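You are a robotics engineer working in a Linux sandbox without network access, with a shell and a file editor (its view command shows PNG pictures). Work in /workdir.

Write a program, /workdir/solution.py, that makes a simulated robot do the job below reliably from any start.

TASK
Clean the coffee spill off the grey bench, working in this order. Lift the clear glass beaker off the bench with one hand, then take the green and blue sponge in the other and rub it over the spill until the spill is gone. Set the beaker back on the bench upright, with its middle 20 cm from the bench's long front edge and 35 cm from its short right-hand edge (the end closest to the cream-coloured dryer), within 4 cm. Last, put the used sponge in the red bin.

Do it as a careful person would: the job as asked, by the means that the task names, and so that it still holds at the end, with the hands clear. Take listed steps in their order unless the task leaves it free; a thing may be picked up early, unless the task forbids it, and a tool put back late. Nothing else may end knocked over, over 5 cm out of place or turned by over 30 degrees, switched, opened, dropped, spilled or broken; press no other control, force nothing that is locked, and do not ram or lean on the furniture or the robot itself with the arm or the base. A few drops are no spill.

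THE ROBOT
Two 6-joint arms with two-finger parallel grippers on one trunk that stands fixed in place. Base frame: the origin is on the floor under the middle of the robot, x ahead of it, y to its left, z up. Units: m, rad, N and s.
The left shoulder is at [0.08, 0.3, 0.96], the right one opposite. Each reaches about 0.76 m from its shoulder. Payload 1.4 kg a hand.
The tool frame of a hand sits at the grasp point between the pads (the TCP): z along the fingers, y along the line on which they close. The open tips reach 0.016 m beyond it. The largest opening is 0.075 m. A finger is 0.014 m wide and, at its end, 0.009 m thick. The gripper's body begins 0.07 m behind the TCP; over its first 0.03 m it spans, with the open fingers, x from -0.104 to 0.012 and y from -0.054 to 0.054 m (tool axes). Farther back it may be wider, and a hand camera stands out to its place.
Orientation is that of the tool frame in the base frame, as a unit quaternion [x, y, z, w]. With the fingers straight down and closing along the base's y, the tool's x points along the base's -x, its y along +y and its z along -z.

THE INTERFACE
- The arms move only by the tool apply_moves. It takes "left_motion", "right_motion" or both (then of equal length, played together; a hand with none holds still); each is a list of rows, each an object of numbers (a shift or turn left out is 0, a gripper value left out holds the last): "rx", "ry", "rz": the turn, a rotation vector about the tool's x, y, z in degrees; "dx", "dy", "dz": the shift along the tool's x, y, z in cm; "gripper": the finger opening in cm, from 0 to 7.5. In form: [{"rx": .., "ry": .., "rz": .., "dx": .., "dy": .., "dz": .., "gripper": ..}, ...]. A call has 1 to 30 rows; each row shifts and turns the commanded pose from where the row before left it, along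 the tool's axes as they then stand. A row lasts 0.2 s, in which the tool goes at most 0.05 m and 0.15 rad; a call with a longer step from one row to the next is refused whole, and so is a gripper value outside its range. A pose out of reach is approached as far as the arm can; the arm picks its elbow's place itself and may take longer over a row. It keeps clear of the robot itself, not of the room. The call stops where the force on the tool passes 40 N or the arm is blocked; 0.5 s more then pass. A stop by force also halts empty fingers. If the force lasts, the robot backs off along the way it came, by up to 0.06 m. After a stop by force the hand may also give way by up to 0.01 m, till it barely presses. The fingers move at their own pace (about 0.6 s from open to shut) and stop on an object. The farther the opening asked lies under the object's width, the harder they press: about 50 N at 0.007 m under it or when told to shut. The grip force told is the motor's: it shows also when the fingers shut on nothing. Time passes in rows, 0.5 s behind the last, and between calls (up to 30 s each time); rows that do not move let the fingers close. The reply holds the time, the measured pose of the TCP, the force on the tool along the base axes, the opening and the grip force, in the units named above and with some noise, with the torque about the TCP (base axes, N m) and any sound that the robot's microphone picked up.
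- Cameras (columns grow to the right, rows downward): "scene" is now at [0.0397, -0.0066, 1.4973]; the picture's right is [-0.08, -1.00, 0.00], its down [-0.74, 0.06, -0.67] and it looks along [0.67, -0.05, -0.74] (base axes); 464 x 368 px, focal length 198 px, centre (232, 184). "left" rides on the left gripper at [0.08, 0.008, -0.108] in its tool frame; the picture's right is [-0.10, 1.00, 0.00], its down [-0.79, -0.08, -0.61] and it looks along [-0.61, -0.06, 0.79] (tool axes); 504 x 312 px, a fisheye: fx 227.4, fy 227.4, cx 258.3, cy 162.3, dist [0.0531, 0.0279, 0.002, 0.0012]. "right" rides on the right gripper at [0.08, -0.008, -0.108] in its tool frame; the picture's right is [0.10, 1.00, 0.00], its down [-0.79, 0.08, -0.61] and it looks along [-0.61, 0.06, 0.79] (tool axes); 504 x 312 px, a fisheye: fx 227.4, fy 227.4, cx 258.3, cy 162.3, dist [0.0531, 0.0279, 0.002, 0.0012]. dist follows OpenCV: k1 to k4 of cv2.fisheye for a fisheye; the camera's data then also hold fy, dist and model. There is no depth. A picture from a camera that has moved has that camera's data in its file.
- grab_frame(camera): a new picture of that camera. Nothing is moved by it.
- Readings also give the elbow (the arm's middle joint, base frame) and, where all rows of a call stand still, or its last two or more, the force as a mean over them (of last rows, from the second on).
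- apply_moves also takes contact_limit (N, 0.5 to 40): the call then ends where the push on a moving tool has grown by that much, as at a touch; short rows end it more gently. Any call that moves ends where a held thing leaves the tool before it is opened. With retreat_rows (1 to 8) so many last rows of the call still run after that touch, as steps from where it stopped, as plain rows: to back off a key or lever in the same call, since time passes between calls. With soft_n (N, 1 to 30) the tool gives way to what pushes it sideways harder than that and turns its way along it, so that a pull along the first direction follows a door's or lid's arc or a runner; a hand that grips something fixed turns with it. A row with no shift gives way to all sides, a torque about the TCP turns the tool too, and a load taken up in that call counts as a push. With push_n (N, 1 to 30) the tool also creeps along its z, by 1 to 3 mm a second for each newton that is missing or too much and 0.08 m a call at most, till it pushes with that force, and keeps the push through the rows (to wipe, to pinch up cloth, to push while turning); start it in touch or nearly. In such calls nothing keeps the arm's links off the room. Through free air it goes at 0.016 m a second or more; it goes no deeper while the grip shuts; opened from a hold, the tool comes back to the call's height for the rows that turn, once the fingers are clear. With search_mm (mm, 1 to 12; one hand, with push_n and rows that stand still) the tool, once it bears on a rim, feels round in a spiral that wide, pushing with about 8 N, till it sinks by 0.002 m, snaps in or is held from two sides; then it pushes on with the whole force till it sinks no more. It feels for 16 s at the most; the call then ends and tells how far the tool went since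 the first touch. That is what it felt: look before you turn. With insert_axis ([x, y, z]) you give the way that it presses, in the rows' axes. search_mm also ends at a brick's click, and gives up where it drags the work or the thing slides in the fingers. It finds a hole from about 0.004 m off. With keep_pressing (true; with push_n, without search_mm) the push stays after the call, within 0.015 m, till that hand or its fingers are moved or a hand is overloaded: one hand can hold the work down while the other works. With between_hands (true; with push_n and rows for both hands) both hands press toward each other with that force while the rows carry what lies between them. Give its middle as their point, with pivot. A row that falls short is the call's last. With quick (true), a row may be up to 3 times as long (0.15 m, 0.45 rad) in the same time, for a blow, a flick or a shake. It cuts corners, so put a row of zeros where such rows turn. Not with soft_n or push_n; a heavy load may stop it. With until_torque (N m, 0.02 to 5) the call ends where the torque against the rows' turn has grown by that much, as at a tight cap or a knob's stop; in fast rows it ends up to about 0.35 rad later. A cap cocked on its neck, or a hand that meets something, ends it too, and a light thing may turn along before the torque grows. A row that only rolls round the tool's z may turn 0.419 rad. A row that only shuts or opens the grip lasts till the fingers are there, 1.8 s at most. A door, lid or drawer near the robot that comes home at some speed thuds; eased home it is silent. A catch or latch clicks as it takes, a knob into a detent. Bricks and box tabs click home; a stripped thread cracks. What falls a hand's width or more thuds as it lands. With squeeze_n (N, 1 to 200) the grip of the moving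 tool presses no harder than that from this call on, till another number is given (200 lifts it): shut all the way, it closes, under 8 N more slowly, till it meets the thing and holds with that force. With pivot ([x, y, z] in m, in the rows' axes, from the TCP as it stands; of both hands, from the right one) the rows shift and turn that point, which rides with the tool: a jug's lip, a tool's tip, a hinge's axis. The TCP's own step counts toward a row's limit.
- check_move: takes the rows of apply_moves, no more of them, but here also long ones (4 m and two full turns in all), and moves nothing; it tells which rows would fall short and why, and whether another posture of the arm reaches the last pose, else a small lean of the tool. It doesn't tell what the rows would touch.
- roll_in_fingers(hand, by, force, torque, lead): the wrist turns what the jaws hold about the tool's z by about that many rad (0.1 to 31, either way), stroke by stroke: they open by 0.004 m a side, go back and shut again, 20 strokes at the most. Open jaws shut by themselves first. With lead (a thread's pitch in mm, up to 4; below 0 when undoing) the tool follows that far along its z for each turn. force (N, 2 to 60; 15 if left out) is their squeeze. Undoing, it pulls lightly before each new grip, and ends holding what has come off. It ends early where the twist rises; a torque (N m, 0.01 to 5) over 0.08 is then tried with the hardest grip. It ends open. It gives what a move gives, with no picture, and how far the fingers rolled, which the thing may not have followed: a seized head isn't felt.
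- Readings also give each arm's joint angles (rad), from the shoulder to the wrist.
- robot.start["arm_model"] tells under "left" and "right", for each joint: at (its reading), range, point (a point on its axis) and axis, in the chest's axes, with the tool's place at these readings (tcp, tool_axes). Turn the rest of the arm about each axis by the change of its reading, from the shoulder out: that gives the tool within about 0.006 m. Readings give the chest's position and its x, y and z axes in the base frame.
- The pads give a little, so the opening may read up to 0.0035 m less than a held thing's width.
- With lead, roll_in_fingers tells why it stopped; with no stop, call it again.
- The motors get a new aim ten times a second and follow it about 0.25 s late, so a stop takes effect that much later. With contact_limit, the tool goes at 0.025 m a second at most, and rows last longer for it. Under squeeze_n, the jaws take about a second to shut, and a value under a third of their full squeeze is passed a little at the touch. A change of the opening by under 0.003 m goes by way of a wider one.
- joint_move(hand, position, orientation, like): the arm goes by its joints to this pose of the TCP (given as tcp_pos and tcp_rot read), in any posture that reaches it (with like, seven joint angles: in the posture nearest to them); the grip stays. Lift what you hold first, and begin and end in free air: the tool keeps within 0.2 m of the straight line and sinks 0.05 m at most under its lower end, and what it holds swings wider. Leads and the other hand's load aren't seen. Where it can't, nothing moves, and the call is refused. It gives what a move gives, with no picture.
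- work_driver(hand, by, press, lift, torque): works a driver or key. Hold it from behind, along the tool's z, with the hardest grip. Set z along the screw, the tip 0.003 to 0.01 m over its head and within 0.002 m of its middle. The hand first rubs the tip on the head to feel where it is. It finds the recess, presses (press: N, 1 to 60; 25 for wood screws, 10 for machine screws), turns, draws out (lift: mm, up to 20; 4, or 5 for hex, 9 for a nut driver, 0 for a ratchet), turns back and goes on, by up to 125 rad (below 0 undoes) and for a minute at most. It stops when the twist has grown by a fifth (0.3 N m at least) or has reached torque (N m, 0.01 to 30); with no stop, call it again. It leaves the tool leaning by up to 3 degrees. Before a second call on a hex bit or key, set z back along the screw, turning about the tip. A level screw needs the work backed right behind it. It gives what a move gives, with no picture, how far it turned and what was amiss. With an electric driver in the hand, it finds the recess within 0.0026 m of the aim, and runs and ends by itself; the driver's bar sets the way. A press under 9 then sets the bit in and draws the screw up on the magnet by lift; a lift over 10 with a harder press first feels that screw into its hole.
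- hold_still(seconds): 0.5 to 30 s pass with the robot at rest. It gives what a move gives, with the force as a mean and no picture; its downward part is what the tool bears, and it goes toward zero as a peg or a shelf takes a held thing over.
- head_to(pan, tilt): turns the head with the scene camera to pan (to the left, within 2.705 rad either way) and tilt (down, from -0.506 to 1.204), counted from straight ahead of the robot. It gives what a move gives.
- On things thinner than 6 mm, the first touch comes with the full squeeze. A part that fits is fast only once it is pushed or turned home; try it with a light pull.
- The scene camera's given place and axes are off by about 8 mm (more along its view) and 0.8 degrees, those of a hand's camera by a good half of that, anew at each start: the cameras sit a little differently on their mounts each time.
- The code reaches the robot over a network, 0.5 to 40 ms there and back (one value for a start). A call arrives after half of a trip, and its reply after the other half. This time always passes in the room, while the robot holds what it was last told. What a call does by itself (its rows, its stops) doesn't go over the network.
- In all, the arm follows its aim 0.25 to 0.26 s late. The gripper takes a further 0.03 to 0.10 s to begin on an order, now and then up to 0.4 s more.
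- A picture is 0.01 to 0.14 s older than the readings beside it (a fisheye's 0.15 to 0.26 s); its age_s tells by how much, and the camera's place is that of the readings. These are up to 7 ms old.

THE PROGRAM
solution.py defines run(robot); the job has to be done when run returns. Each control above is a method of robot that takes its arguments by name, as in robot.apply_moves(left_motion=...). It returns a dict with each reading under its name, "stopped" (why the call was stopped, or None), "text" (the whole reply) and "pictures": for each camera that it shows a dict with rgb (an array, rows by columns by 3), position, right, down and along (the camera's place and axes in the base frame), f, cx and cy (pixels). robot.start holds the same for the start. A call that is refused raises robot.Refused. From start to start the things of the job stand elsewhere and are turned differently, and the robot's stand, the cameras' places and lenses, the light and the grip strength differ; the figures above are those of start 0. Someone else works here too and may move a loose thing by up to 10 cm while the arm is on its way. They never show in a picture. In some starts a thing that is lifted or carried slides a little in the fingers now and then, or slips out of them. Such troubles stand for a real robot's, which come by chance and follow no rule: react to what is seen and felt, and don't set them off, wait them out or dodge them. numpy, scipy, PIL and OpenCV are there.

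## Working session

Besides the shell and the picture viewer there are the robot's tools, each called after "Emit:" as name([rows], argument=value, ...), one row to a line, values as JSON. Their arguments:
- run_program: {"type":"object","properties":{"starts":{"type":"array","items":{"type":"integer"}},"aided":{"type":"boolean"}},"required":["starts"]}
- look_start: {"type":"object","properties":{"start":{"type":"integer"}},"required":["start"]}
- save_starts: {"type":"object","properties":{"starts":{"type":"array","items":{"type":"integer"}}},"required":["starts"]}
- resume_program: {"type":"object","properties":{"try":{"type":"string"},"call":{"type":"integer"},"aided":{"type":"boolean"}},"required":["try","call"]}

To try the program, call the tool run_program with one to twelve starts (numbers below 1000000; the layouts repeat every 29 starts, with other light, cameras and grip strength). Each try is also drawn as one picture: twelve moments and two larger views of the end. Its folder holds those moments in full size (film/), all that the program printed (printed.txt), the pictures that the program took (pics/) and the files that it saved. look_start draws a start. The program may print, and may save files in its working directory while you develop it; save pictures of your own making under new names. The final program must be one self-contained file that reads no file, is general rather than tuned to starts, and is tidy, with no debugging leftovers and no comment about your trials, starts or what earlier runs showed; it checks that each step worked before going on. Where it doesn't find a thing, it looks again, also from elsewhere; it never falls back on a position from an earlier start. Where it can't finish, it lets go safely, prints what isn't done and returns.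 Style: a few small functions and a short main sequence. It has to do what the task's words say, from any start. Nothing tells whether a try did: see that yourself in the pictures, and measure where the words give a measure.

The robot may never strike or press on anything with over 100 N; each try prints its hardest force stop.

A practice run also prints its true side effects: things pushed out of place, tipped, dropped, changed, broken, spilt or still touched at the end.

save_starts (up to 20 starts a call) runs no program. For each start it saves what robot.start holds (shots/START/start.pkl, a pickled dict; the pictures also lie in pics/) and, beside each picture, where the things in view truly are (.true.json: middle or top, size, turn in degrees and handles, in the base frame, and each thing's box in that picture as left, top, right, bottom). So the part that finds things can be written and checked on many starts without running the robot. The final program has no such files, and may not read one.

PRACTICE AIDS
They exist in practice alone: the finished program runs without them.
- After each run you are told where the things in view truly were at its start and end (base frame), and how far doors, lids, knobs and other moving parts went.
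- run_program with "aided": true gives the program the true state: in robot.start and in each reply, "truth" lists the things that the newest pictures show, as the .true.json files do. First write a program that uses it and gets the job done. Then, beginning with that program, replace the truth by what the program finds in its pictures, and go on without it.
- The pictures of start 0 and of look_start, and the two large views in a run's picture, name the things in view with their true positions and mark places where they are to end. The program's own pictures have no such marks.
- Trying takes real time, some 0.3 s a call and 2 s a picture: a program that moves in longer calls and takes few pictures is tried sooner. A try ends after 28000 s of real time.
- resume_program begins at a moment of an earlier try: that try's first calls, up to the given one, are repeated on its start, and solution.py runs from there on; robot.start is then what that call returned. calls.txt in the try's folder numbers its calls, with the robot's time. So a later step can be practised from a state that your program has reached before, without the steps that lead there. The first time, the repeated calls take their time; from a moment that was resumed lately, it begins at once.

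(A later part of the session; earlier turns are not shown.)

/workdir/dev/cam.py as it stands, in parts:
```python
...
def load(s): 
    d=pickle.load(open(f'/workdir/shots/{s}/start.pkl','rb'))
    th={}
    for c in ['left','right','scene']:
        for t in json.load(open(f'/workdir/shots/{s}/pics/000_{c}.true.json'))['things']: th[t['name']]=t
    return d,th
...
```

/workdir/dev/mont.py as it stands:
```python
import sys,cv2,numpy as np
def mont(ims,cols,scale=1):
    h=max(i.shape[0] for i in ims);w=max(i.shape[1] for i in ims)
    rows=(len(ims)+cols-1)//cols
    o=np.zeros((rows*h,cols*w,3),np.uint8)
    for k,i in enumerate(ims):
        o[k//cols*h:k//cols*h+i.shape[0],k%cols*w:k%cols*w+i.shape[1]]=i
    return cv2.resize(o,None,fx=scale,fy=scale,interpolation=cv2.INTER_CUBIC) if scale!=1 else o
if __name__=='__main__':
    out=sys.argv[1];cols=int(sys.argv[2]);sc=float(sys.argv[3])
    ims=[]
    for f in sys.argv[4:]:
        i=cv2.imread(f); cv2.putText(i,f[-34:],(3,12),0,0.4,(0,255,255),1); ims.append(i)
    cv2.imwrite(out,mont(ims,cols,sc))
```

View /workdir/runs/010_start11/film.png

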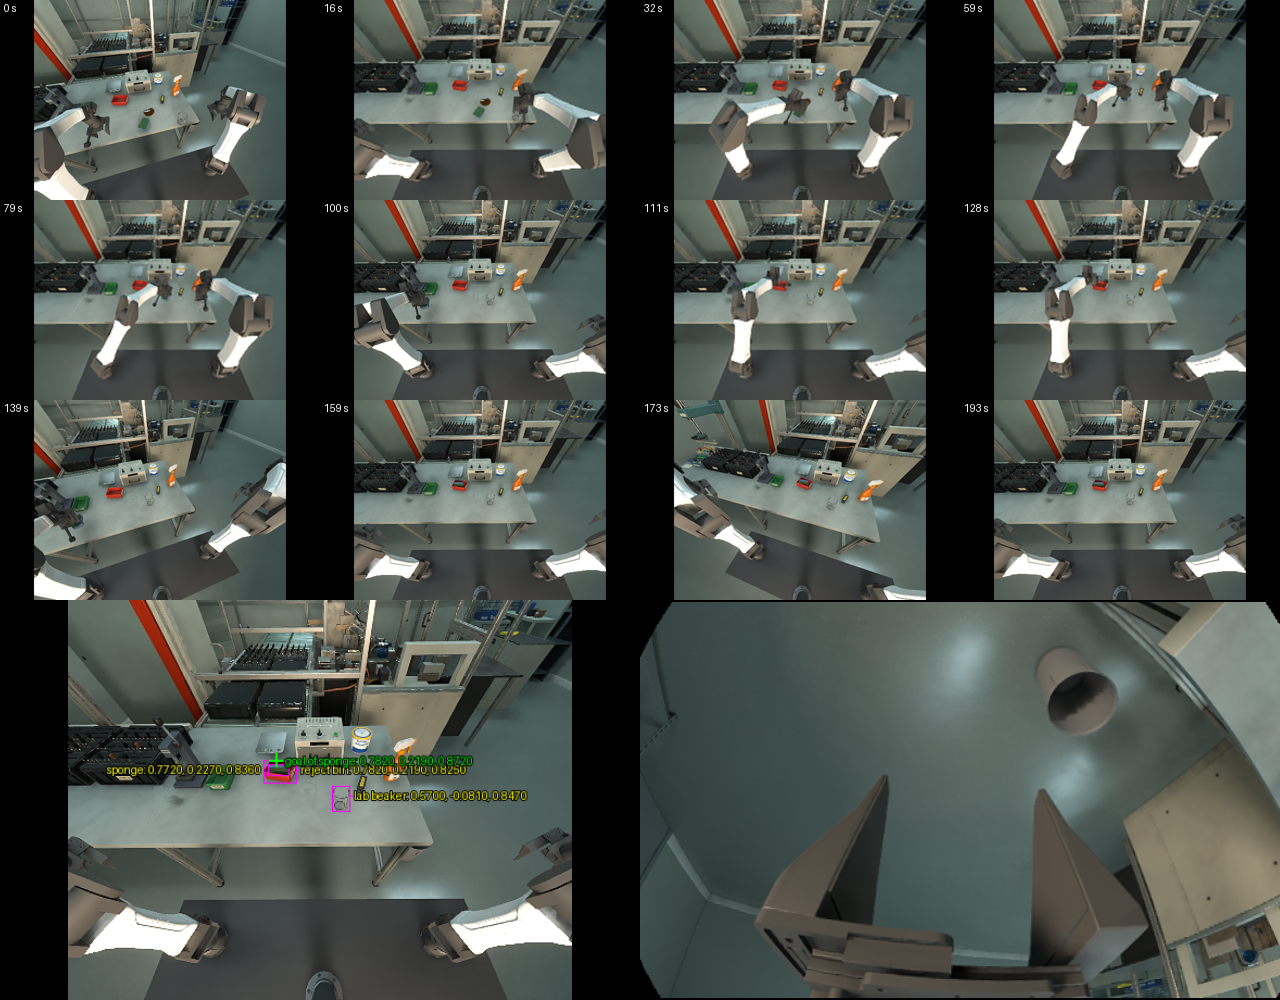

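```bash
cd /workdir && P=runs/010_start11/pics; python3 dev/mont.py v/a.png 3 1 $P/025_left.png $P/028_left.png $P/034_left.png $P/044_left.png $P/054_left.png $P/073_left.png $P/086_left.png $P/099_left.png $P/102_left.png $P/104_left.png $P/007_scene.png $P/070_scene.png; cut -c1-210 runs/010_start11/printed.txt | sed -n 120,175p
```

```text
       find_bin (array([ 0.7925,  0.2307,  0.7698, 84.5141]), array([0.0944, 0.0497, 0.    ]))
bin_sponge: no free pose within reach of the left arm
 71 t128.3 persist>back_off>go l n2 tcp [0.7174 0.2179 0.9534] err [-4.  1. -1.] w 0.0458 g 4.6 F [-5.6, 2.1, -1.5] 
 72 t130.6 back_off>release>set_jaws r n3 tcp [ 0.199  -0.5776  1.0607] err [-1.  2.  1.] w 0.0401 g 0.1 F [-0.5, 0.7, -0.8] 
 73 t131.9 back_off>park>go r n4 tcp [ 0.1991 -0.5809  0.979 ] err [-1. -1. -1.] w 0.0750 g 0.0 F [2.7, -4.2, 2.2] 
 74 t136.1 clear_left_hand>carry>go l n18 tcp [0.4872 0.4526 0.8862] err [-3. -1. -5.] w 0.0458 g 3.9 F [3.3, 1.2, -0.8] 
 75 bin_sponge>search>scene grab_frame {'camera': 'scene'}
        TRUE sponge [0.506, 0.466, 0.882] None None
       find_bin (None, None)
 76 t137.7 search>park>go r n4 tcp [ 0.1982 -0.578   1.0605] err [-2.  2.  0.] w 0.0750 g 0.0 F [-0.7, 3.4, -5.0] 
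 77 persist>bin_sponge>search head_to {'pan': -0.3, 'tilt': 0.9}
 78 bin_sponge>search>scene grab_frame {'camera': 'scene'}
        TRUE sponge [0.505, 0.466, 0.883] None None
 79 persist>bin_sponge>search head_to {'pan': 0, 'tilt': 0.9}
       find_bin (array([ 0.7523,  0.206 ,  0.8   , 75.0237]), array([-0.,  0.,  0.]))
       find_bin (array([ 0.7523,  0.206 ,  0.8   , 75.0237]), array([-0.,  0.,  0.]))
       find_bottle [ 0.7437 -0.3496  0.8     0.    ]
       plan_drop [0.7476 0.2108 0.8994] az 32 tilt 60.0 roll -53
 80 t144.2 bin_sponge>close_in>go l n14 tcp [0.7212 0.2124 0.9595] err [-2. -2. 10.] w 0.0458 g 5.0 F [1.4, 0.1, 2.1] 
 81 bin_sponge>close_in>look grab_frame {'camera': 'left'}
        TRUE sponge [0.73, 0.234, 0.969] None None
       find_bin (array([ 0.7822,  0.246 ,  0.7762, 76.2622]), array([ 0.03  , -0.0445,  0.    ]))
       plan_drop [0.7698 0.2322 0.8899] az 18 tilt 55.0 roll -75
 82 t146.5 bin_sponge>close_in>go l n5 tcp [0.74   0.2336 0.9434] err [-5. -1.  3.] w 0.0458 g 4.7 F [5.2, -0.2, 1.2] 
 83 bin_sponge>close_in>look grab_frame {'camera': 'left'}
        TRUE sponge [0.748, 0.251, 0.951] None None
       find_bin (array([ 0.7977,  0.2293,  0.7812, 84.6413]), array([0.0437, 0.0432, 0.    ]))
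       plan_drop [0.7857 0.2137 0.8921] az 25 tilt 65.0 roll -75
 84 t148.4 bin_sponge>close_in>go l n4 tcp [0.783  0.2147 0.9197] err [-3.  1.  3.] w 0.0458 g 4.4 F [10.9, -1.4, 0.9] 
 85 bin_sponge>close_in>look grab_frame {'camera': 'left'}
        TRUE sponge [0.789, 0.237, 0.943] None None
       find_bin (array([ 0.7979,  0.228 ,  0.771 , 85.8042]), array([-0.0128,  0.0593,  0.    ]))
 86 t150.3 bin_sponge>settle>go l n5 tcp [0.7855 0.2131 0.8812] err [-3.  2.  2.] w 0.0458 g 4.7 F [-2.0, 0.2, 1.0] 
 87 t151.6 bin_sponge>release>set_jaws l n3 tcp [0.786  0.2129 0.8814] err [-3.  2.  2.] w 0.0750 g 0.0 F [-3.0, 0.6, 0.7] 
 88 t152.9 persist>bin_sponge>go l n4 tcp [0.7869 0.2129 0.9188] err [ -2.   2. -10.] w 0.0750 g 0.0 F [13.7, -2.9, -0.6] 
 89 t154.1 park>rise>go l n3 tcp [0.7856 0.2129 0.942 ] err [-3.  1. -8.] w 0.0750 g 0.0 F [11.3, -1.5, -0.2] 
 90 t158.4 bin_sponge>park>go l n19 tcp [0.1955 0.5734 0.9752] err [-5. -7. -5.] w 0.0750 g 0.1 F [-2.5, -5.0, -2.6] 
 91 bin_sponge>search>scene grab_frame {'camera': 'scene'}
        TRUE sponge [0.772, 0.227, 0.836] None None
       find_bin (array([ 0.7576,  0.2084,  0.8   , 73.8382]), array([0., 0., 0.]))
       find_bin (array([ 0.7576,  0.2084,  0.8   , 73.8382]), array([0., 0., 0.]))
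       find_bottle [ 0.7516 -0.3534  0.8     0.    ]
 92 persist>bin_sponge>scene grab_frame {'camera': 'scene'}
       sponge_in_bin False
bin_sponge: the sponge has missed the bin
 93 t160.1 back_off>release>set_jaws l n3 tcp [0.1964 0.5756 0.9784] err [-4. -4. -2.] w 0.0750 g 0.2 F [-1.5, -4.5, -3.1] 
 94 t161.0 back_off>park>go l n2 tcp [0.1964 0.5757 0.9785] err [-4. -4. -1.] w 0.0750 g 0.0 F [-1.7, -4.0, -2.8] 
 95 t163.3 back_off>release>set_jaws r n3 tcp [ 0.197  -0.5783  1.0606] err [-3.  2.  1.] w 0.0398 g 0.0 F [-0.4, 0.9, -1.6] 
 96 t164.6 back_off>park>go r n4 tcp [ 0.1991 -0.5801  0.9787] err [-1. -0. -1.] w 0.0749 g 0.1 F [0.2, -3.7, 2.1] 
 97 take_sponge>search>scene grab_frame {'camera': 'scene'}
       find_sponge (None, None)
 98 t166.1 search>park>go l n4 tcp [0.1976 0.5774 1.0599] err [-2. -3. -0.] w 0.0750 g 0.1 F [0.0, -3.9, -3.0] 
 99 t167.4 search>park>go r n4 tcp [ 0.1985 -0.5783  1.0606] err [-2.  2.  1.] w 0.0749 g 0.1 F [-1.7, 3.4, -4.1] 
100 bin_sponge>take_sponge>search head_to {'pan': -0.3, 'tilt': 0.9}
101 take_sponge>search>scene grab_frame {'camera': 'scene'}
102 bin_sponge>take_sponge>search head_to {'pan': 0, 'tilt': 0.9}
```

View /workdir/v/a.png

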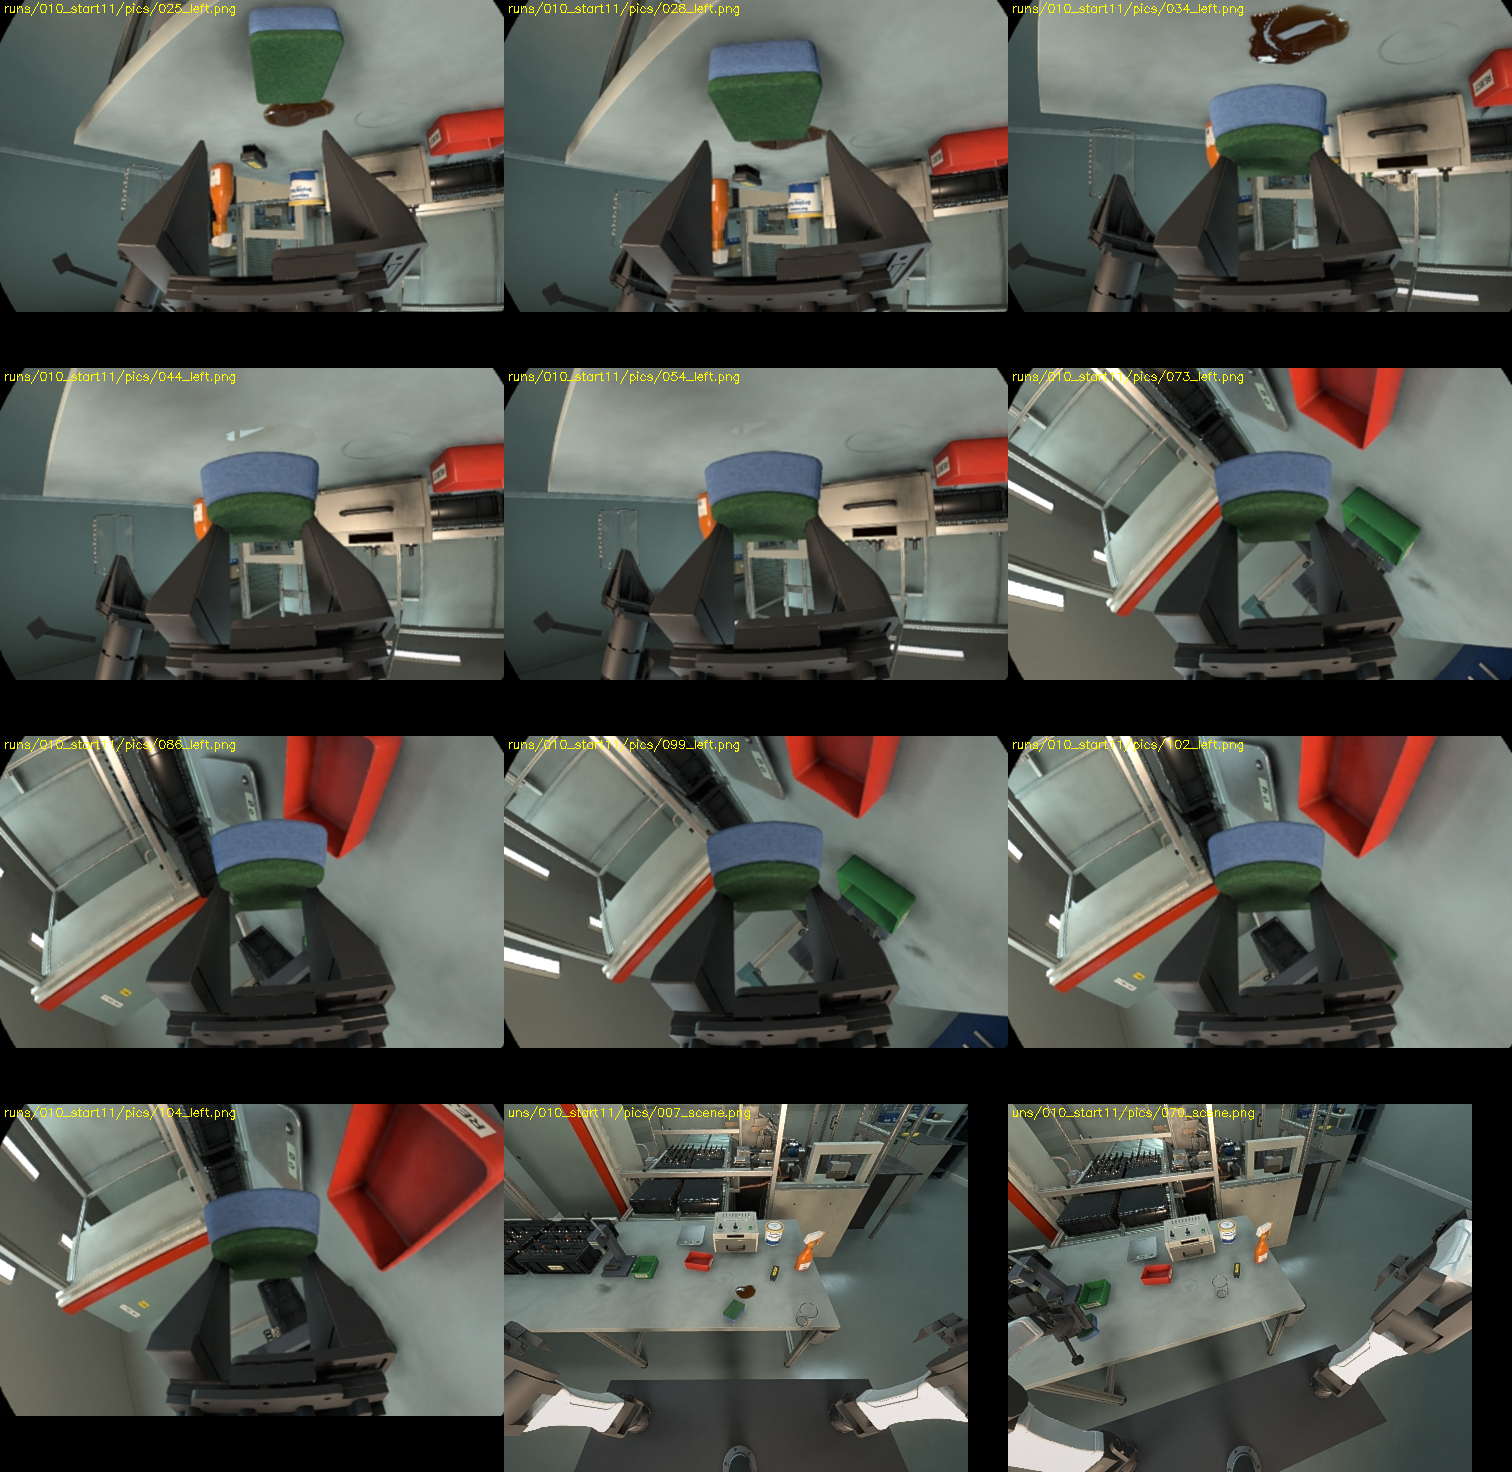

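```bash
cd /workdir && cut -c1-200 runs/010_start4/printed.txt | sed -n 6,90p; ls runs/010_start4/pics | grep png | tr '\n' ' '; ls runs/010_start7/film; python3 -c "
import cv2;print(cv2.__version__, cv2.createLineSegmentDetector)
import pickle
L=pickle.load(open('runs/010_start7/log.pkl','rb'))
print(L[25]['text']);print(L[65]['text']);print(L[23]['truth'])"
```

```text
  6 survey>search>scene grab_frame {'camera': 'scene'}
        TRUE lab beaker [0.551, -0.256, 0.847] 44.0 0
        TRUE sponge [0.413, 0.08, 0.816] None None
        TRUE reject bin [0.741, 0.231, 0.825] 87.0 0
       find_layout (array([ 0.5817, -0.129 ,  0.8   ]), array([0.0757, 0.0914, 0.    ]), array([ 0.5857, -0.181 ,  0.8   ]))
       find_bin (array([ 0.7395,  0.2436,  0.8   , -0.9218]), array([-0.,  0.,  0.]))
       find_bottle [ 0.773  -0.4326  0.8     0.    ]
  7 lift_beaker>search>scene grab_frame {'camera': 'scene'}
       find_beaker [ 0.554 -0.242  0.8    0.   ]
       plan_pinch [ 0.5469 -0.208   0.879 ] az -3 tilt 25.0 roll -0
  8 t 14.8 lift_beaker>close_in>go r n19 tcp [ 0.5401 -0.2421  0.9549] err [-1. -1.  4.] w 0.0751 g 0.1 F [-6.4, -1.7, -2.2] 
  9 lift_beaker>close_in>look grab_frame {'camera': 'right'}
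       find_beaker [ 0.549 -0.251  0.808  0.   ]
       plan_pinch [ 0.5425 -0.2169  0.887 ] az -4 tilt 25.0 roll 0
 10 t 16.6 lift_beaker>close_in>go r n3 tcp [ 0.5297 -0.2159  0.9259] err [-1.  0. -6.] w 0.0400 g 0.1 F [5.0, 1.7, 0.4] 
 11 t 17.5 close_in>settle>go r n2 tcp [ 0.5294 -0.216   0.9298] err [-2.  0. -8.] w 0.0400 g 0.0 F [0.0, -0.5, -1.8] 
 12 lift_beaker>close_in>look grab_frame {'camera': 'right'}
       find_beaker [ 0.547 -0.251  0.808  0.   ]
 13 t 19.5 take>settle>go r n5 tcp [ 0.5436 -0.2147  0.9018] err [1. 2. 6.] w 0.0400 g 0.0 F [1.0, 1.0, 1.6] 
 14 t 20.6 take>settle>go r n3 tcp [ 0.5414 -0.216   0.8869] err [2. 3. 6.] w 0.0400 g 0.0 F [1.2, 1.0, 1.7] 
 15 t 23.4 lift_beaker>take>set_jaws r n3 tcp [ 0.5417 -0.218   0.8849] err [2. 1. 4.] w 0.0088 g 22.9 F [3.4, 1.3, 2.1] 
 16 t 25.3 wipe>lift_beaker>go r n7 tcp [ 0.5366 -0.2191  0.9387] err [ -3.   0. -12.] w 0.0088 g 22.9 F [-0.8, -0.8, -2.4] 
 17 t 27.6 wipe>carry>go r n9 tcp [ 0.5129 -0.3564  0.9362] err [-2.  1. -9.] w 0.0088 g 22.8 F [3.0, 0.8, 0.8] 
 18 take_sponge>search>scene grab_frame {'camera': 'scene'}
        TRUE lab beaker [0.512, -0.387, 0.898] 31.0 2
       find_sponge (array([ 0.4154,  0.0864,  0.8   , 82.2578]), array([-0.,  0.,  0.]))
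       plan_sponge_grip [0.4205 0.1241 0.827 ] az -98 tilt 45.0 roll 0
 19 t 33.8 take_sponge>close_in>go l n27 tcp [0.4238 0.1284 0.8878] err [3. 2. 6.] w 0.0753 g 0.1 F [-0.4, 0.6, 2.2] 
 20 take_sponge>close_in>look grab_frame {'camera': 'left'}
        TRUE lab beaker [0.512, -0.387, 0.899] 31.0 2
       find_sponge (array([ 0.4141,  0.0849,  0.807 , 79.002 ]), array([0.0367, 0.0059, 0.    ]))
       plan_sponge_grip [0.4213 0.1222 0.834 ] az -101 tilt 45.0 roll 0
 21 t 35.1 take_sponge>close_in>go l n2 tcp [0.4213 0.1248 0.866 ] err [-0.  3.  2.] w 0.0753 g 0.0 F [-4.0, 0.9, 0.1] 
 22 take_sponge>close_in>look grab_frame {'camera': 'left'}
       find_sponge (array([ 0.4135,  0.0834,  0.8055, 78.6852]), array([0.0313, 0.0013, 0.    ]))
 23 t 36.9 take>settle>go l n4 tcp [0.424  0.1209 0.834 ] err [3. 3. 3.] w 0.0753 g 0.0 F [-1.4, 0.8, 0.8] 
 24 t 37.8 take>settle>go l n2 tcp [0.4201 0.1209 0.8301] err [3. 3. 1.] w 0.0753 g 0.1 F [1.8, 0.8, 0.4] 
 25 t 39.3 take_sponge>take>set_jaws l n3 tcp [0.42   0.1201 0.8289] err [ 3.  2. -0.] w 0.0458 g 3.1 F [3.1, 1.6, 0.6] 
 26 t 41.3 wipe>take_sponge>go l n7 tcp [0.4169 0.1196 0.9026] err [-1.  2. -7.] w 0.0458 g 3.5 F [-0.1, 0.6, -1.6] 
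 27 t 44.2 wipe>view_spill>go l n12 tcp [ 0.5441 -0.0977  0.9107] err [ 1. -0.  6.] w 0.0458 g 3.1 F [-7.5, 6.4, -0.4] 
 28 wipe>view_spill>look grab_frame {'camera': 'left'}
        TRUE sponge [0.581, -0.122, 0.892] None None
       find_stains 1812 [ 0.5847 -0.157 ] [0.082 0.112]
 29 t 45.8 wipe>rub>go l n5 tcp [ 0.5429 -0.1133  0.8491] err [ 1. -0.  8.] w 0.0458 g 2.9 F [-2.2, 1.4, 1.5] 
 30 t 51.1 wipe>rub>go l n24 tcp [ 0.5243 -0.1546  0.8303] err [19. -0. 22.] w 0.0458 g 3.1 F [-6.3, 9.1, 2.4] 
 31 t 56.5 wipe>rub>go l n24 tcp [ 0.6044 -0.1103  0.8303] err [  3. -14.  22.] w 0.0458 g 3.4 F [-3.1, 1.2, 2.4] 
 32 t 60.8 wipe>rub>go l n19 tcp [ 0.584  -0.1367  0.8309] err [14.  1. 22.] w 0.0458 g 4.0 F [-0.3, 1.9, 3.0] 
 33 t 62.3 wipe>rub>go l n5 tcp [ 0.561  -0.1245  0.8603] err [  0.   5. -18.] w 0.0458 g 2.9 F [-2.7, 2.7, -1.3] 
 34 t 63.4 wipe>view_spill>go l n3 tcp [ 0.5464 -0.1216  0.8949] err [ -1.   3. -10.] w 0.0458 g 2.8 F [6.5, -5.0, 0.8] 
 35 wipe>view_spill>look grab_frame {'camera': 'left'}
        TRUE sponge [0.582, -0.145, 0.87] None None
       find_stains 0  
 36 t 65.0 wipe>rub>go l n5 tcp [ 0.541  -0.1143  0.8386] err [-1. -1. -2.] w 0.0458 g 3.2 F [3.6, -4.3, 0.6] 
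 37 t 70.2 wipe>rub>go l n23 tcp [ 0.5212 -0.1527  0.8311] err [15.  1. 16.] w 0.0458 g 3.2 F [1.6, -0.3, 1.3] 
 38 t 75.5 wipe>rub>go l n24 tcp [ 0.6049 -0.1034  0.8321] err [ 4. -8. 17.] w 0.0458 g 3.3 F [-3.0, 1.6, 2.7] 
 39 t 79.8 wipe>rub>go l n19 tcp [ 0.582  -0.1353  0.8323] err [13.  2. 17.] w 0.0458 g 3.2 F [0.2, 0.8, 1.7] 
 40 t 81.4 wipe>rub>go l n5 tcp [ 0.5608 -0.1252  0.8669] err [  1.   4. -18.] w 0.0458 g 3.5 F [0.9, -0.7, -1.7] 
 41 t 82.3 wipe>view_spill>go l n2 tcp [ 0.5491 -0.1219  0.8999] err [ 2.  2. -5.] w 0.0458 g 2.7 F [6.3, -4.6, 0.6] 
 42 wipe>view_spill>look grab_frame {'camera': 'left'}
        TRUE lab beaker [0.512, -0.388, 0.9] 31.0 2
        TRUE sponge [0.585, -0.146, 0.876] None None
       find_stains 0  
 43 t 89.0 clear_left_hand>carry>go l n30 tcp [0.4886 0.4473 0.9031] err [-2. -0. -1.] w 0.0458 g 3.5 F [-3.5, -0.9, -0.4] 
 44 t 91.7 set_beaker>carry>go r n11 tcp [ 0.5741 -0.1772  0.9439] err [-2.  1. -1.] w 0.0087 g 22.2 F [-7.8, -1.5, -3.2] 
 45 t 93.2 set_beaker>put_down>go r n4 tcp [ 0.5718 -0.1784  0.8928] err [ -4.  -0. -12.] w 0.0087 g 21.8 F [-1.3, 0.4, -1.8] 
 46 t 94.2 set_beaker>put_down>go r n2 tcp [ 0.5763 -0.1768  0.9017] err [-4.  1. -3.] w 0.0087 g 21.5 F [-10.8, -1.8, -3.6] 
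 47 t 96.1 set_beaker>put_down>go r n7 tcp [ 0.5797 -0.1763  0.8846] err [-0.  1. 12.] w 0.0087 g 22.6 F [5.2, 0.7, 5.7] 
 48 t 97.4 put_down>release>set_jaws r n3 tcp [ 0.5789 -0.1767  0.8803] err [-1.  1.  7.] w 0.0400 g 0.1 F [0.0, 0.0, 2.1] 
 49 t 99.3 set_beaker>put_down>go r n7 tcp [ 0.5792 -0.1773  0.966 ] err [-1.  0.  3.] w 0.0400 g 0.1 F [-7.8, -1.6, -2.9] 
 50 t102.9 set_beaker>park>go r n15 tcp [ 0.2002 -0.5816  0.9802] err [ 0. -2.  0.] w 0.0746 g 0.0 F [-0.8, 2.6, -1.3] 
 51 set_beaker>search>scene grab_frame {'camera': 'scene'}
        TRUE lab beaker [0.593, -0.21, 0.847] 54.0 0
        TRUE sponge [0.529, 0.461, 0.885] None None
       find_beaker [ 0.594 -0.194  0.8    0.   ]
 52 bin_sponge>search>scene grab_frame {'camera': 'scene'}
       find_bin (array([ 0.7394,  0.2435,  0.8   , -1.0232]), array([-0.,  0.,  0.]))
       find_bin (array([ 0.7394,  0.2435,  0.8   , -1.0232]), array([-0.,  0.,  0.]))
       find_bottle [ 0.773  -0.4326  0.8     0.    ]
       plan_drop [0.7046 0.2146 0.869 ] az 0 tilt 50.0 roll 0
 53 t107.3 bin_sponge>close_in>go l n12 tcp [0.6804 0.2188 0.9233] err [1. 1. 4.] w 0.0458 g 3.6 F [-8.6, 1.3, -1.2] 
 54 bin_sponge>close_in>look grab_frame {'camera': 'left'}
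        TRUE sponge [0.726, 0.222, 0.908] None None
       find_bin (array([  0.7445,   0.2292,   0.8008, 176.4704]), array([-0.0074, -0.0414,  0.    ]))
       plan_drop [0.7069 0.2326 0.8698] az -6 tilt 50.0 roll -0
 55 t109.1 bin_sponge>close_in>go l n3 tcp [0.7069 0.232  0.8971] err [-0. -1.  2.] w 0.0458 g 3.1 F [-8.8, 1.3, -0.9] 
000_left.png 000_right.png 000_scene.png 007_scene.png 008_scene.png 010_right.png 014_right.png 021_scene.png 024_left.png 026_left.png 033_left.png 044_left.png 054_left.png 066_scene.png 067_scene.png 069_left.png 072_left.png 083_scene.png 084_scene.png 00_0s.png
01_10s.png
02_23s.png
03_33s.png
04_46s.png
05_59s.png
06_70s.png
07_81s.png
08_97s.png
09_108s.png
10_128s.png
11_136s.png
4.12.0 <built-in function createLineSegmentDetector>
time: 37.5
left_tcp_pos: [0.4103, 0.1654, 0.8313]
left_tcp_rot: [-0.614, 0.73, 0.19, 0.231]
left_wrist_force: [-1.8, 1.1, 0.8]
left_mean force: [-0.35, 0.36, 1.94]
left_torque: [-0.03, -0.03, -0.05]
left_gripper_width: 0.0461
left_grasp_force: 3.7
left_joint angles: [0.515, 0.642, 0.0, 1.606, 1.121, 2.14, 1.981]
left_elbow: [0.2149, 0.2103, 1.1694]
right_tcp_pos: [0.4546, -0.3301, 0.943]
right_tcp_rot: [0.077, 0.975, -0.017, 0.208]
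right_wrist_force: [0.5, 0.1, -0.9]
right_mean force: [-3.77, 0.77, -2.11]
right_torque: [-0.05, -0.06, -0.01]
right_gripper_width: 0.0079
right_grasp_force: 24.1
right_joint angles: [-0.07, 0.262, 0.0, 1.688, 0.773, 1.609, 0.08]
right_elbow: [0.1491, -0.3101, 1.2171]
left joints allow a turn about the tool's z of: [4.189, 0.0]
chest position: [0.0002, 0.0001, 0.9599]
chest axes: [[1.0, 0.0, 0.0], [0.0, 1.0, 0.0], [0.0, 0.0, 1.0]]
head pan, tilt: [0.002, 0.901]
stopped in row 3 (left hand): the held thing left the tool; the commanded pose is now the measured one
time: 97.5
left_tcp_pos: [0.4096, 0.1616, 0.9047]
left_tcp_rot: [-0.604, 0.739, 0.192, 0.229]
left_wrist_force: [-2.4, 1.3, -0.6]
left_torque: [0.0, -0.01, -0.02]
left_gripper_width: 0.0458
left_grasp_force: 4.2
left_joint angles: [0.525, 0.56, 0.0, 1.429, 1.377, 2.14, 1.962]
left_elbow: [0.2001, 0.219, 1.1846]
right_tcp_pos: [0.4524, -0.33, 0.9403]
right_tcp_rot: [0.077, 0.976, -0.017, 0.203]
right_wrist_force: [0.0, 0.1, 0.0]
right_torque: [-0.01, -0.03, 0.0]
right_gripper_width: 0.0077
right_grasp_force: 21.9
right_joint angles: [-0.068, 0.264, 0.0, 1.695, 0.775, 1.607, 0.08]
right_elbow: [0.1491, -0.3101, 1.2171]
left joints allow a turn about the tool's z of: [4.189, 0.0]
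chest position: [0.0002, 0.0001, 0.9599]
chest axes: [[1.0, 0.0, 0.0], [0.0, 1.0, 0.0], [0.0, 0.0, 1.0]]
head pan, tilt: [0.002, 0.901]
stopped in row 2 (left hand): the held thing left the tool; the commanded pose is now the measured one
[{'name': 'lab beaker', 'centre': [0.451, -0.359, 0.906], 'size': [0.075, 0.071, 0.095], 'yaw': -23.0, 'tilt': 2, 'foot_top_z': [0.857, 0.955]}, {'name': 'sponge', 'centre': [0.42, 0.192, 0.816], 'corners': [[0.457, 0.231, 0.829], [0.398, 0.241, 0.803], [0.383, 0.153, 0.803], [0.442, 0.143, 0.817]], 'top_z': 0.832}, {'name': 'check bench top', 'top': [0.75, 0.725, 0.8], 'size': [2.41, 0.8], 'yaw': -90.0}, {'name': 'reject bin', 'centre': [0.711, 0.174, 0.825], 'size': [0.1, 0.14, 0.05], 'yaw': 10.0, 'tilt': 0, 'foot_top_z': [0.8, 0.85]}, {'name': 'antistatic brush', 'centre': [0.628, -0.25, 0.817], 'size': [0.094, 0.034, 0.034], 'yaw': -20.0, 'tilt': 0, 'foot_top_z': [0.8, 0.834]}, {'name': 'alcohol spray bottle', 'centre': [0.7, -0.42, 0.912], 'size': [0.099, 0.052, 0.225], 'yaw': 110.0, 'tilt': 0, 'foot_top_z': [0.8, 1.025]}, {'name': 'pass bin', 'centre': [0.69, 0.465, 0.825], 'size': [0.1, 0.14, 0.05], 'yaw': -90.0, 'tilt': 0, 'foot_top_z': [0.8, 0.85]}]
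```

```bash
cd /workdir && P=runs/010_start7/pics; Q=runs/010_start4/pics; python3 dev/mont.py v/a.png 3 1 $P/023_left.png $P/027_left.png $P/074_left.png $Q/0[1-9]*_left.png
```

```text
(no output)
```

View /workdir/v/a.png

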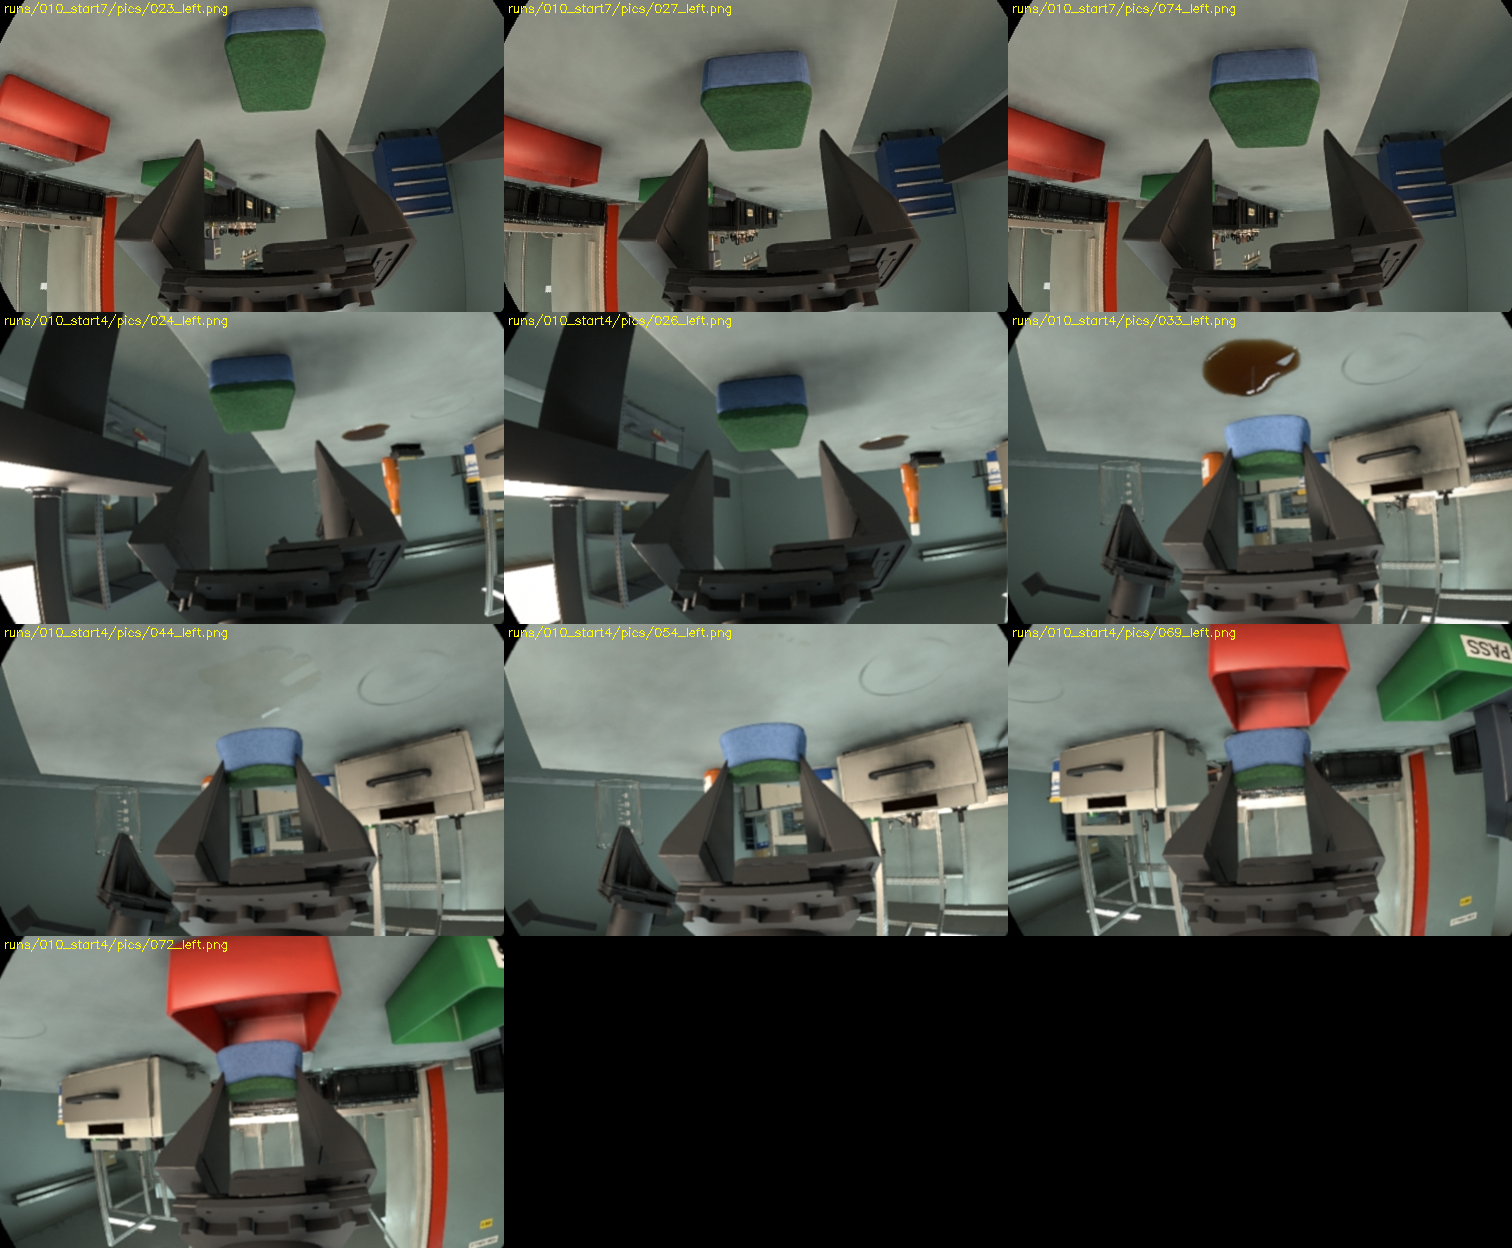

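```bash
cd /workdir && sed -n 22,34p runs/010_start7/calls.txt; cat > dev/probe2.py <<'EOF'
import numpy as np
def run(robot):
    def say(w,o):
        print(w,'t',o['time'],o['left_tcp_pos'],'w',o['left_gripper_width'],'g',o['left_grasp_force'],o['left_wrist_force'],(o['stopped'] or '')[:60],o['left_joint angles'])
    say('start',robot.start)
    def still(w,n=6):
        ws=[]
        for i in range(n):
            o=robot.apply_moves(left_motion=[{}]);ws.append((o['left_gripper_width'],o['left_grasp_force'],'STOP' if o['stopped'] else ''))
        print('   ',w,ws)
    for g in (5.5,5.0,4.5,4.0,3.5):
        say(g,robot.apply_moves(left_motion=[{'gripper':g},{},{}]));still(g)
        robot.grab_frame(camera='left')
    say('open',robot.apply_moves(left_motion=[{'gripper':7.5},{},{}]))
    say('deeper',robot.apply_moves(left_motion=[{'dz':.3},{'dz':.3},{}]))
    for g in (4.5,4.0):
        say(g,robot.apply_moves(left_motion=[{'gripper':g},{},{}]));still(g)
        robot.grab_frame(camera='left')
EOF
cp dev/probe2.py solution.py
```

```text
22 33.7 s apply_moves
23 33.7 s grab_frame
24 35.5 s apply_moves
25 37.5 s apply_moves
26 38.9 s apply_moves
27 40.8 s apply_moves
28 44.0 s apply_moves
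29 44.9 s apply_moves
30 45.9 s apply_moves
31 45.9 s grab_frame
32 50.5 s apply_moves
33 50.5 s grab_frame
34 52.1 s apply_moves
```

Emit:
resume_program(try="010_start7", call=24, aided=true)

```text
start 7: the program ran to its end; ended at 85 s after 58 calls; force stops 0; side effects: beaker is still touched; sponge is still touched; picture: runs/011_start7/film.png
truly, at the start (base frame, m): lab beaker middle [0.443, -0.274, 0.847], turned -7.0 degrees; sponge middle [0.42, 0.192, 0.816]; reject bin middle [0.711, 0.174, 0.825], turned 10.0 degrees; pass bin middle [0.69, 0.465, 0.825], turned -90.0 degrees; alcohol spray bottle middle [0.7, -0.42, 0.912], turned 110.0 degrees; antistatic brush middle [0.628, -0.25, 0.817], turned -20.0 degrees; press ram middle [0.685, 0.631, 0.968], slid to -0.0 (shut 0.0, open 0.031)
truly, at the end (base frame, m): lab beaker middle [0.447, -0.359, 0.902], turned -23.0 degrees; sponge middle [0.422, 0.195, 0.817]; check bench top top [0.75, 0.725, 0.8], turned -90.0 degrees; reject bin middle [0.711, 0.174, 0.825], turned 10.0 degrees; antistatic brush middle [0.628, -0.25, 0.817], turned -20.0 degrees; alcohol spray bottle middle [0.7, -0.42, 0.912], turned 110.0 degrees; pass bin middle [0.69, 0.465, 0.825], turned -90.0 degrees
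truly, parts that move: press ram slides from 0 (shut) to 31 (open) mm: -0 at the start, -0 to -0 on the way, -0 at the end; press lever turns from 0 (shut) to 65 (open) degrees: -0 at the start, -0 to -0 on the way, -0 at the end
641, 0.8314] w 0.075 g 0.1 [0.3, 0.0, 1.4]  [0.513, 0.641, 0.0, 1.602, 1.115, 2.131, 1.974]
5.5 t 36.6 [0.4105, 0.1644, 0.8311] w 0.0583 g 1.3 [-4.0, 4.4, 0.1] stopped in row 2 (left hand): the held thing left the tool;  [0.515, 0.642, 0.0, 1.604, 1.117, 2.135, 1.974]
    5.5 [(0.0554, 3.3, ''), (0.0554, 2.8, ''), (0.0554, 2.4, ''), (0.0554, 2.6, ''), (0.0554, 2.4, ''), (0.0554, 2.6, '')]
5.0 t 43.2 [0.4108, 0.1652, 0.8313] w 0.0481 g 3.3 [-3.6, 2.5, 0.6] stopped in row 3 (left hand): the held thing left the tool;  [0.515, 0.642, 0.0, 1.602, 1.121, 2.138, 1.974]
    5.0 [(0.0481, 3.1, ''), (0.0499, 3.0, ''), (0.0499, 2.8, ''), (0.0499, 3.6, ''), (0.0499, 2.2, ''), (0.0499, 3.2, '')]
4.5 t 49.7 [0.411, 0.1655, 0.8323] w 0.0462 g 3.8 [-0.5, 0.1, 0.4] stopped in row 2 (left hand): the held thing left the tool;  [0.513, 0.641, 0.0, 1.6, 1.122, 2.138, 1.974]
    4.5 [(0.0482, 3.4, 'STOP'), (0.0441, 3.8, ''), (0.0484, 3.2, 'STOP'), (0.0454, 4.1, ''), (0.0454, 3.6, ''), (0.0454, 4.3, '')]
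4.0 t 55.8 [0.4111, 0.1669, 0.8332] w 0.0411 g 4.2 [1.8, -1.2, 0.0] stopped in row 2 (left hand): the held thing left the tool;  [0.513, 0.641, 0.0, 1.599, 1.127, 2.143, 1.974]
    4.0 [(0.0429, 6.6, 'STOP'), (0.0412, 4.1, 'STOP'), (0.0434, 3.0, 'STOP'), (0.0435, 4.5, 'STOP'), (0.0405, 4.5, 'STOP'), (0.0403, 4.6, 'STOP')]
3.5 t 62.8 [0.4109, 0.168, 0.8347] w 0.0364 g 4.6 [-0.5, 0.1, 1.3] stopped in row 1 (left hand): the held thing left the tool;  [0.513, 0.641, 0.0, 1.595, 1.136, 2.15, 1.974]
    3.5 [(0.0387, 4.4, 'STOP'), (0.0361, 5.0, 'STOP'), (0.0383, 4.5, 'STOP'), (0.0376, 5.7, 'STOP'), (0.0387, 4.4, 'STOP'), (0.036, 4.6, 'STOP')]
open t 69.4 [0.4113, 0.168, 0.835] w 0.0749 g 0.0 [-0.6, 0.8, 0.5]  [0.513, 0.641, 0.0, 1.595, 1.136, 2.15, 1.974]
deeper t 70.5 [0.4125, 0.169, 0.8317] w 0.0749 g 0.0 [0.0, 0.2, 1.6]  [0.508, 0.641, 0.0, 1.607, 1.114, 2.152, 1.969]
4.5 t 72.6 [0.4123, 0.1702, 0.8324] w 0.0478 g 4.6 [2.3, -2.3, 1.5] stopped in row 3 (left hand): the held thing left the tool;  [0.508, 0.637, 0.0, 1.611, 1.115, 2.155, 1.967]
    4.5 [(0.046, 3.5, 'STOP'), (0.0454, 3.0, 'STOP'), (0.0454, 3.2, ''), (0.0454, 3.5, ''), (0.0454, 4.5, ''), (0.0454, 3.3, '')]
4.0 t 79.0 [0.4115, 0.1702, 0.8335] w 0.0411 g 4.5 [0.3, 0.0, 0.6] stopped in row 2 (left hand): the held thing left the tool;  [0.51, 0.637, 0.0, 1.609, 1.121, 2.159, 1.967]
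    4.0 [(0.0413, 4.0, 'STOP'), (0.0411, 4.2, 'STOP'), (0.0434, 3.4, 'STOP'), (0.0438, 3.4, 'STOP'), (0.0408, 4.3, 'STOP'), (0.0404, 4.4, '')]
```

```bash
cd /workdir && cat > dev/probe2.py <<'EOF'
import numpy as np,time
def run(robot):
    def say(w,o):
        print(w,'t',o['time'],o['left_tcp_pos'],'w',o['left_gripper_width'],'g',o['left_grasp_force'],o['left_wrist_force'],(o['stopped'] or '')[:60])
    def still(w,n=5):
        ws=[]
        for i in range(n):
            o=robot.apply_moves(left_motion=[{}]);ws.append((o['left_gripper_width'],o['left_grasp_force'],'STOP' if o['stopped'] else ''))
        print('   ',w,ws)
    def hold(w,n=6):
        ws=[]
        for i in range(n):
            o=robot.hold_still(seconds=.5);ws.append((o['left_gripper_width'],o['left_grasp_force'],'STOP' if o['stopped'] else ''))
        print('   hold',w,ws)
    say('4.0',robot.apply_moves(left_motion=[{'gripper':4.0},{},{}]));hold(4);still(4)
    o=robot.grab_frame(camera='left');print(o.keys())
    for sq in (4,6,9):
        say('open',robot.apply_moves(left_motion=[{'gripper':7.5},{},{}]))
        say(sq,robot.apply_moves(left_motion=[{'gripper':0},{},{}],squeeze_n=sq));hold(sq,4);still(sq)
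        o=robot.grab_frame(camera='left');print([t for t in o['truth'] if t['name']=='sponge'])
EOF
cp dev/probe2.py solution.py;  ls runs/011_start7/pics; python3 dev/mont.py v/a.png 3 1 runs/011_start7/pics/*_left.png
```

```text
039_left.json
039_left.png
049_left.json
049_left.png
058_left.json
058_left.png
067_left.json
067_left.png
076_left.json
076_left.png
088_left.json
088_left.png
097_left.json
097_left.png
```

Emit:
resume_program(try="010_start7", call=24, aided=true)

```text
start 7: the program ran to its end; ended at 86 s after 49 calls; force stops 0; side effects: beaker is still touched; sponge is still touched; picture: runs/012_start7/film.png
truly, at the start (base frame, m): lab beaker middle [0.443, -0.274, 0.847], turned -7.0 degrees; sponge middle [0.42, 0.192, 0.816]; reject bin middle [0.711, 0.174, 0.825], turned 10.0 degrees; pass bin middle [0.69, 0.465, 0.825], turned -90.0 degrees; alcohol spray bottle middle [0.7, -0.42, 0.912], turned 110.0 degrees; antistatic brush middle [0.628, -0.25, 0.817], turned -20.0 degrees; press ram middle [0.685, 0.631, 0.968], slid to -0.0 (shut 0.0, open 0.031)
truly, at the end (base frame, m): lab beaker middle [0.449, -0.36, 0.903], turned -23.0 degrees; sponge middle [0.421, 0.192, 0.817]; check bench top top [0.75, 0.725, 0.8], turned -90.0 degrees; reject bin middle [0.711, 0.174, 0.825], turned 10.0 degrees; antistatic brush middle [0.628, -0.25, 0.817], turned -20.0 degrees; alcohol spray bottle middle [0.7, -0.42, 0.912], turned 110.0 degrees; pass bin middle [0.69, 0.465, 0.825], turned -90.0 degrees
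truly, parts that move: press ram slides from 0 (shut) to 31 (open) mm: -0 at the start, -0 to -0 on the way, -0 at the end
4.0 t 37.5 [0.4105, 0.1659, 0.8324] w 0.0412 g 4.3 [0.5, 0.3, 0.7] stopped in row 3 (left hand): the held thing left the tool; 
   hold 4 [(0.0435, 3.8, ''), (0.0372, 4.6, ''), (0.039, 5.0, ''), (0.0374, 5.4, ''), (0.0391, 4.5, ''), (0.0404, 5.2, '')]
    4 [(0.0404, 4.4, ''), (0.0404, 4.1, ''), (0.0404, 4.4, ''), (0.0404, 4.1, ''), (0.0404, 4.6, '')]
dict_keys(['stopped', 'text', 'taken', 'truth', 'pictures'])
open t 48.8 [0.4108, 0.1653, 0.8331] w 0.0745 g 0.1 [-0.8, 0.9, 0.3] 
4 t 51.4 [0.4109, 0.1653, 0.8331] w 0.0539 g 2.5 [-1.9, 1.2, 0.3] 
   hold 4 [(0.0539, 2.7, ''), (0.0505, 2.6, ''), (0.0505, 2.9, ''), (0.0505, 3.6, '')]
    4 [(0.0505, 2.7, ''), (0.0505, 3.0, ''), (0.0505, 3.2, ''), (0.0505, 3.4, ''), (0.0505, 3.4, '')]
[{'name': 'sponge', 'centre': [0.421, 0.192, 0.816], 'corners': [[0.458, 0.231, 0.829], [0.398, 0.241, 0.803], [0.384, 0.154, 0.804], [0.443, 0.143, 0.804]], 'top_z': 0.832}]
open t 60.6 [0.4109, 0.1649, 0.8328] w 0.075 g 0.0 [2.1, -1.3, 0.5] 
6 t 64.3 [0.4108, 0.1648, 0.8336] w 0.0424 g 4.2 [0.6, -0.4, 1.6] 
   hold 6 [(0.0424, 4.3, ''), (0.0424, 4.7, ''), (0.0424, 3.7, ''), (0.0424, 4.2, '')]
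    6 [(0.0424, 4.1, ''), (0.0424, 4.6, ''), (0.0424, 3.9, ''), (0.0424, 4.2, ''), (0.0424, 4.4, '')]
[{'name': 'sponge', 'centre': [0.421, 0.192, 0.817], 'corners': [[0.458, 0.231, 0.803], [0.398, 0.241, 0.804], [0.383, 0.154, 0.806], [0.444, 0.144, 0.805]], 'top_z': 0.833}]
open t 73.5 [0.4111, 0.1652, 0.8337] w 0.0748 g 0.2 [-0.1, -0.7, 0.8] 
9 t 77.6 [0.4117, 0.1661, 0.8346] w 0.0326 g 5.7 [1.3, -0.9, 2.3] 
   hold 9 [(0.0326, 5.3, ''), (0.0326, 5.9, ''), (0.0326, 5.8, ''), (0.0326, 6.1, '')]
    9 [(0.0326, 5.5, ''), (0.0326, 5.1, ''), (0.0326, 5.7, ''), (0.0326, 5.9, ''), (0.0326, 5.7, '')]
[{'name': 'sponge', 'centre': [0.421, 0.192, 0.817], 'corners': [[0.458, 0.231, 0.829], [0.397, 0.241, 0.805], [0.383, 0.156, 0.808], [0.445, 0.146, 0.807]], 'top_z': 0.834}]
```

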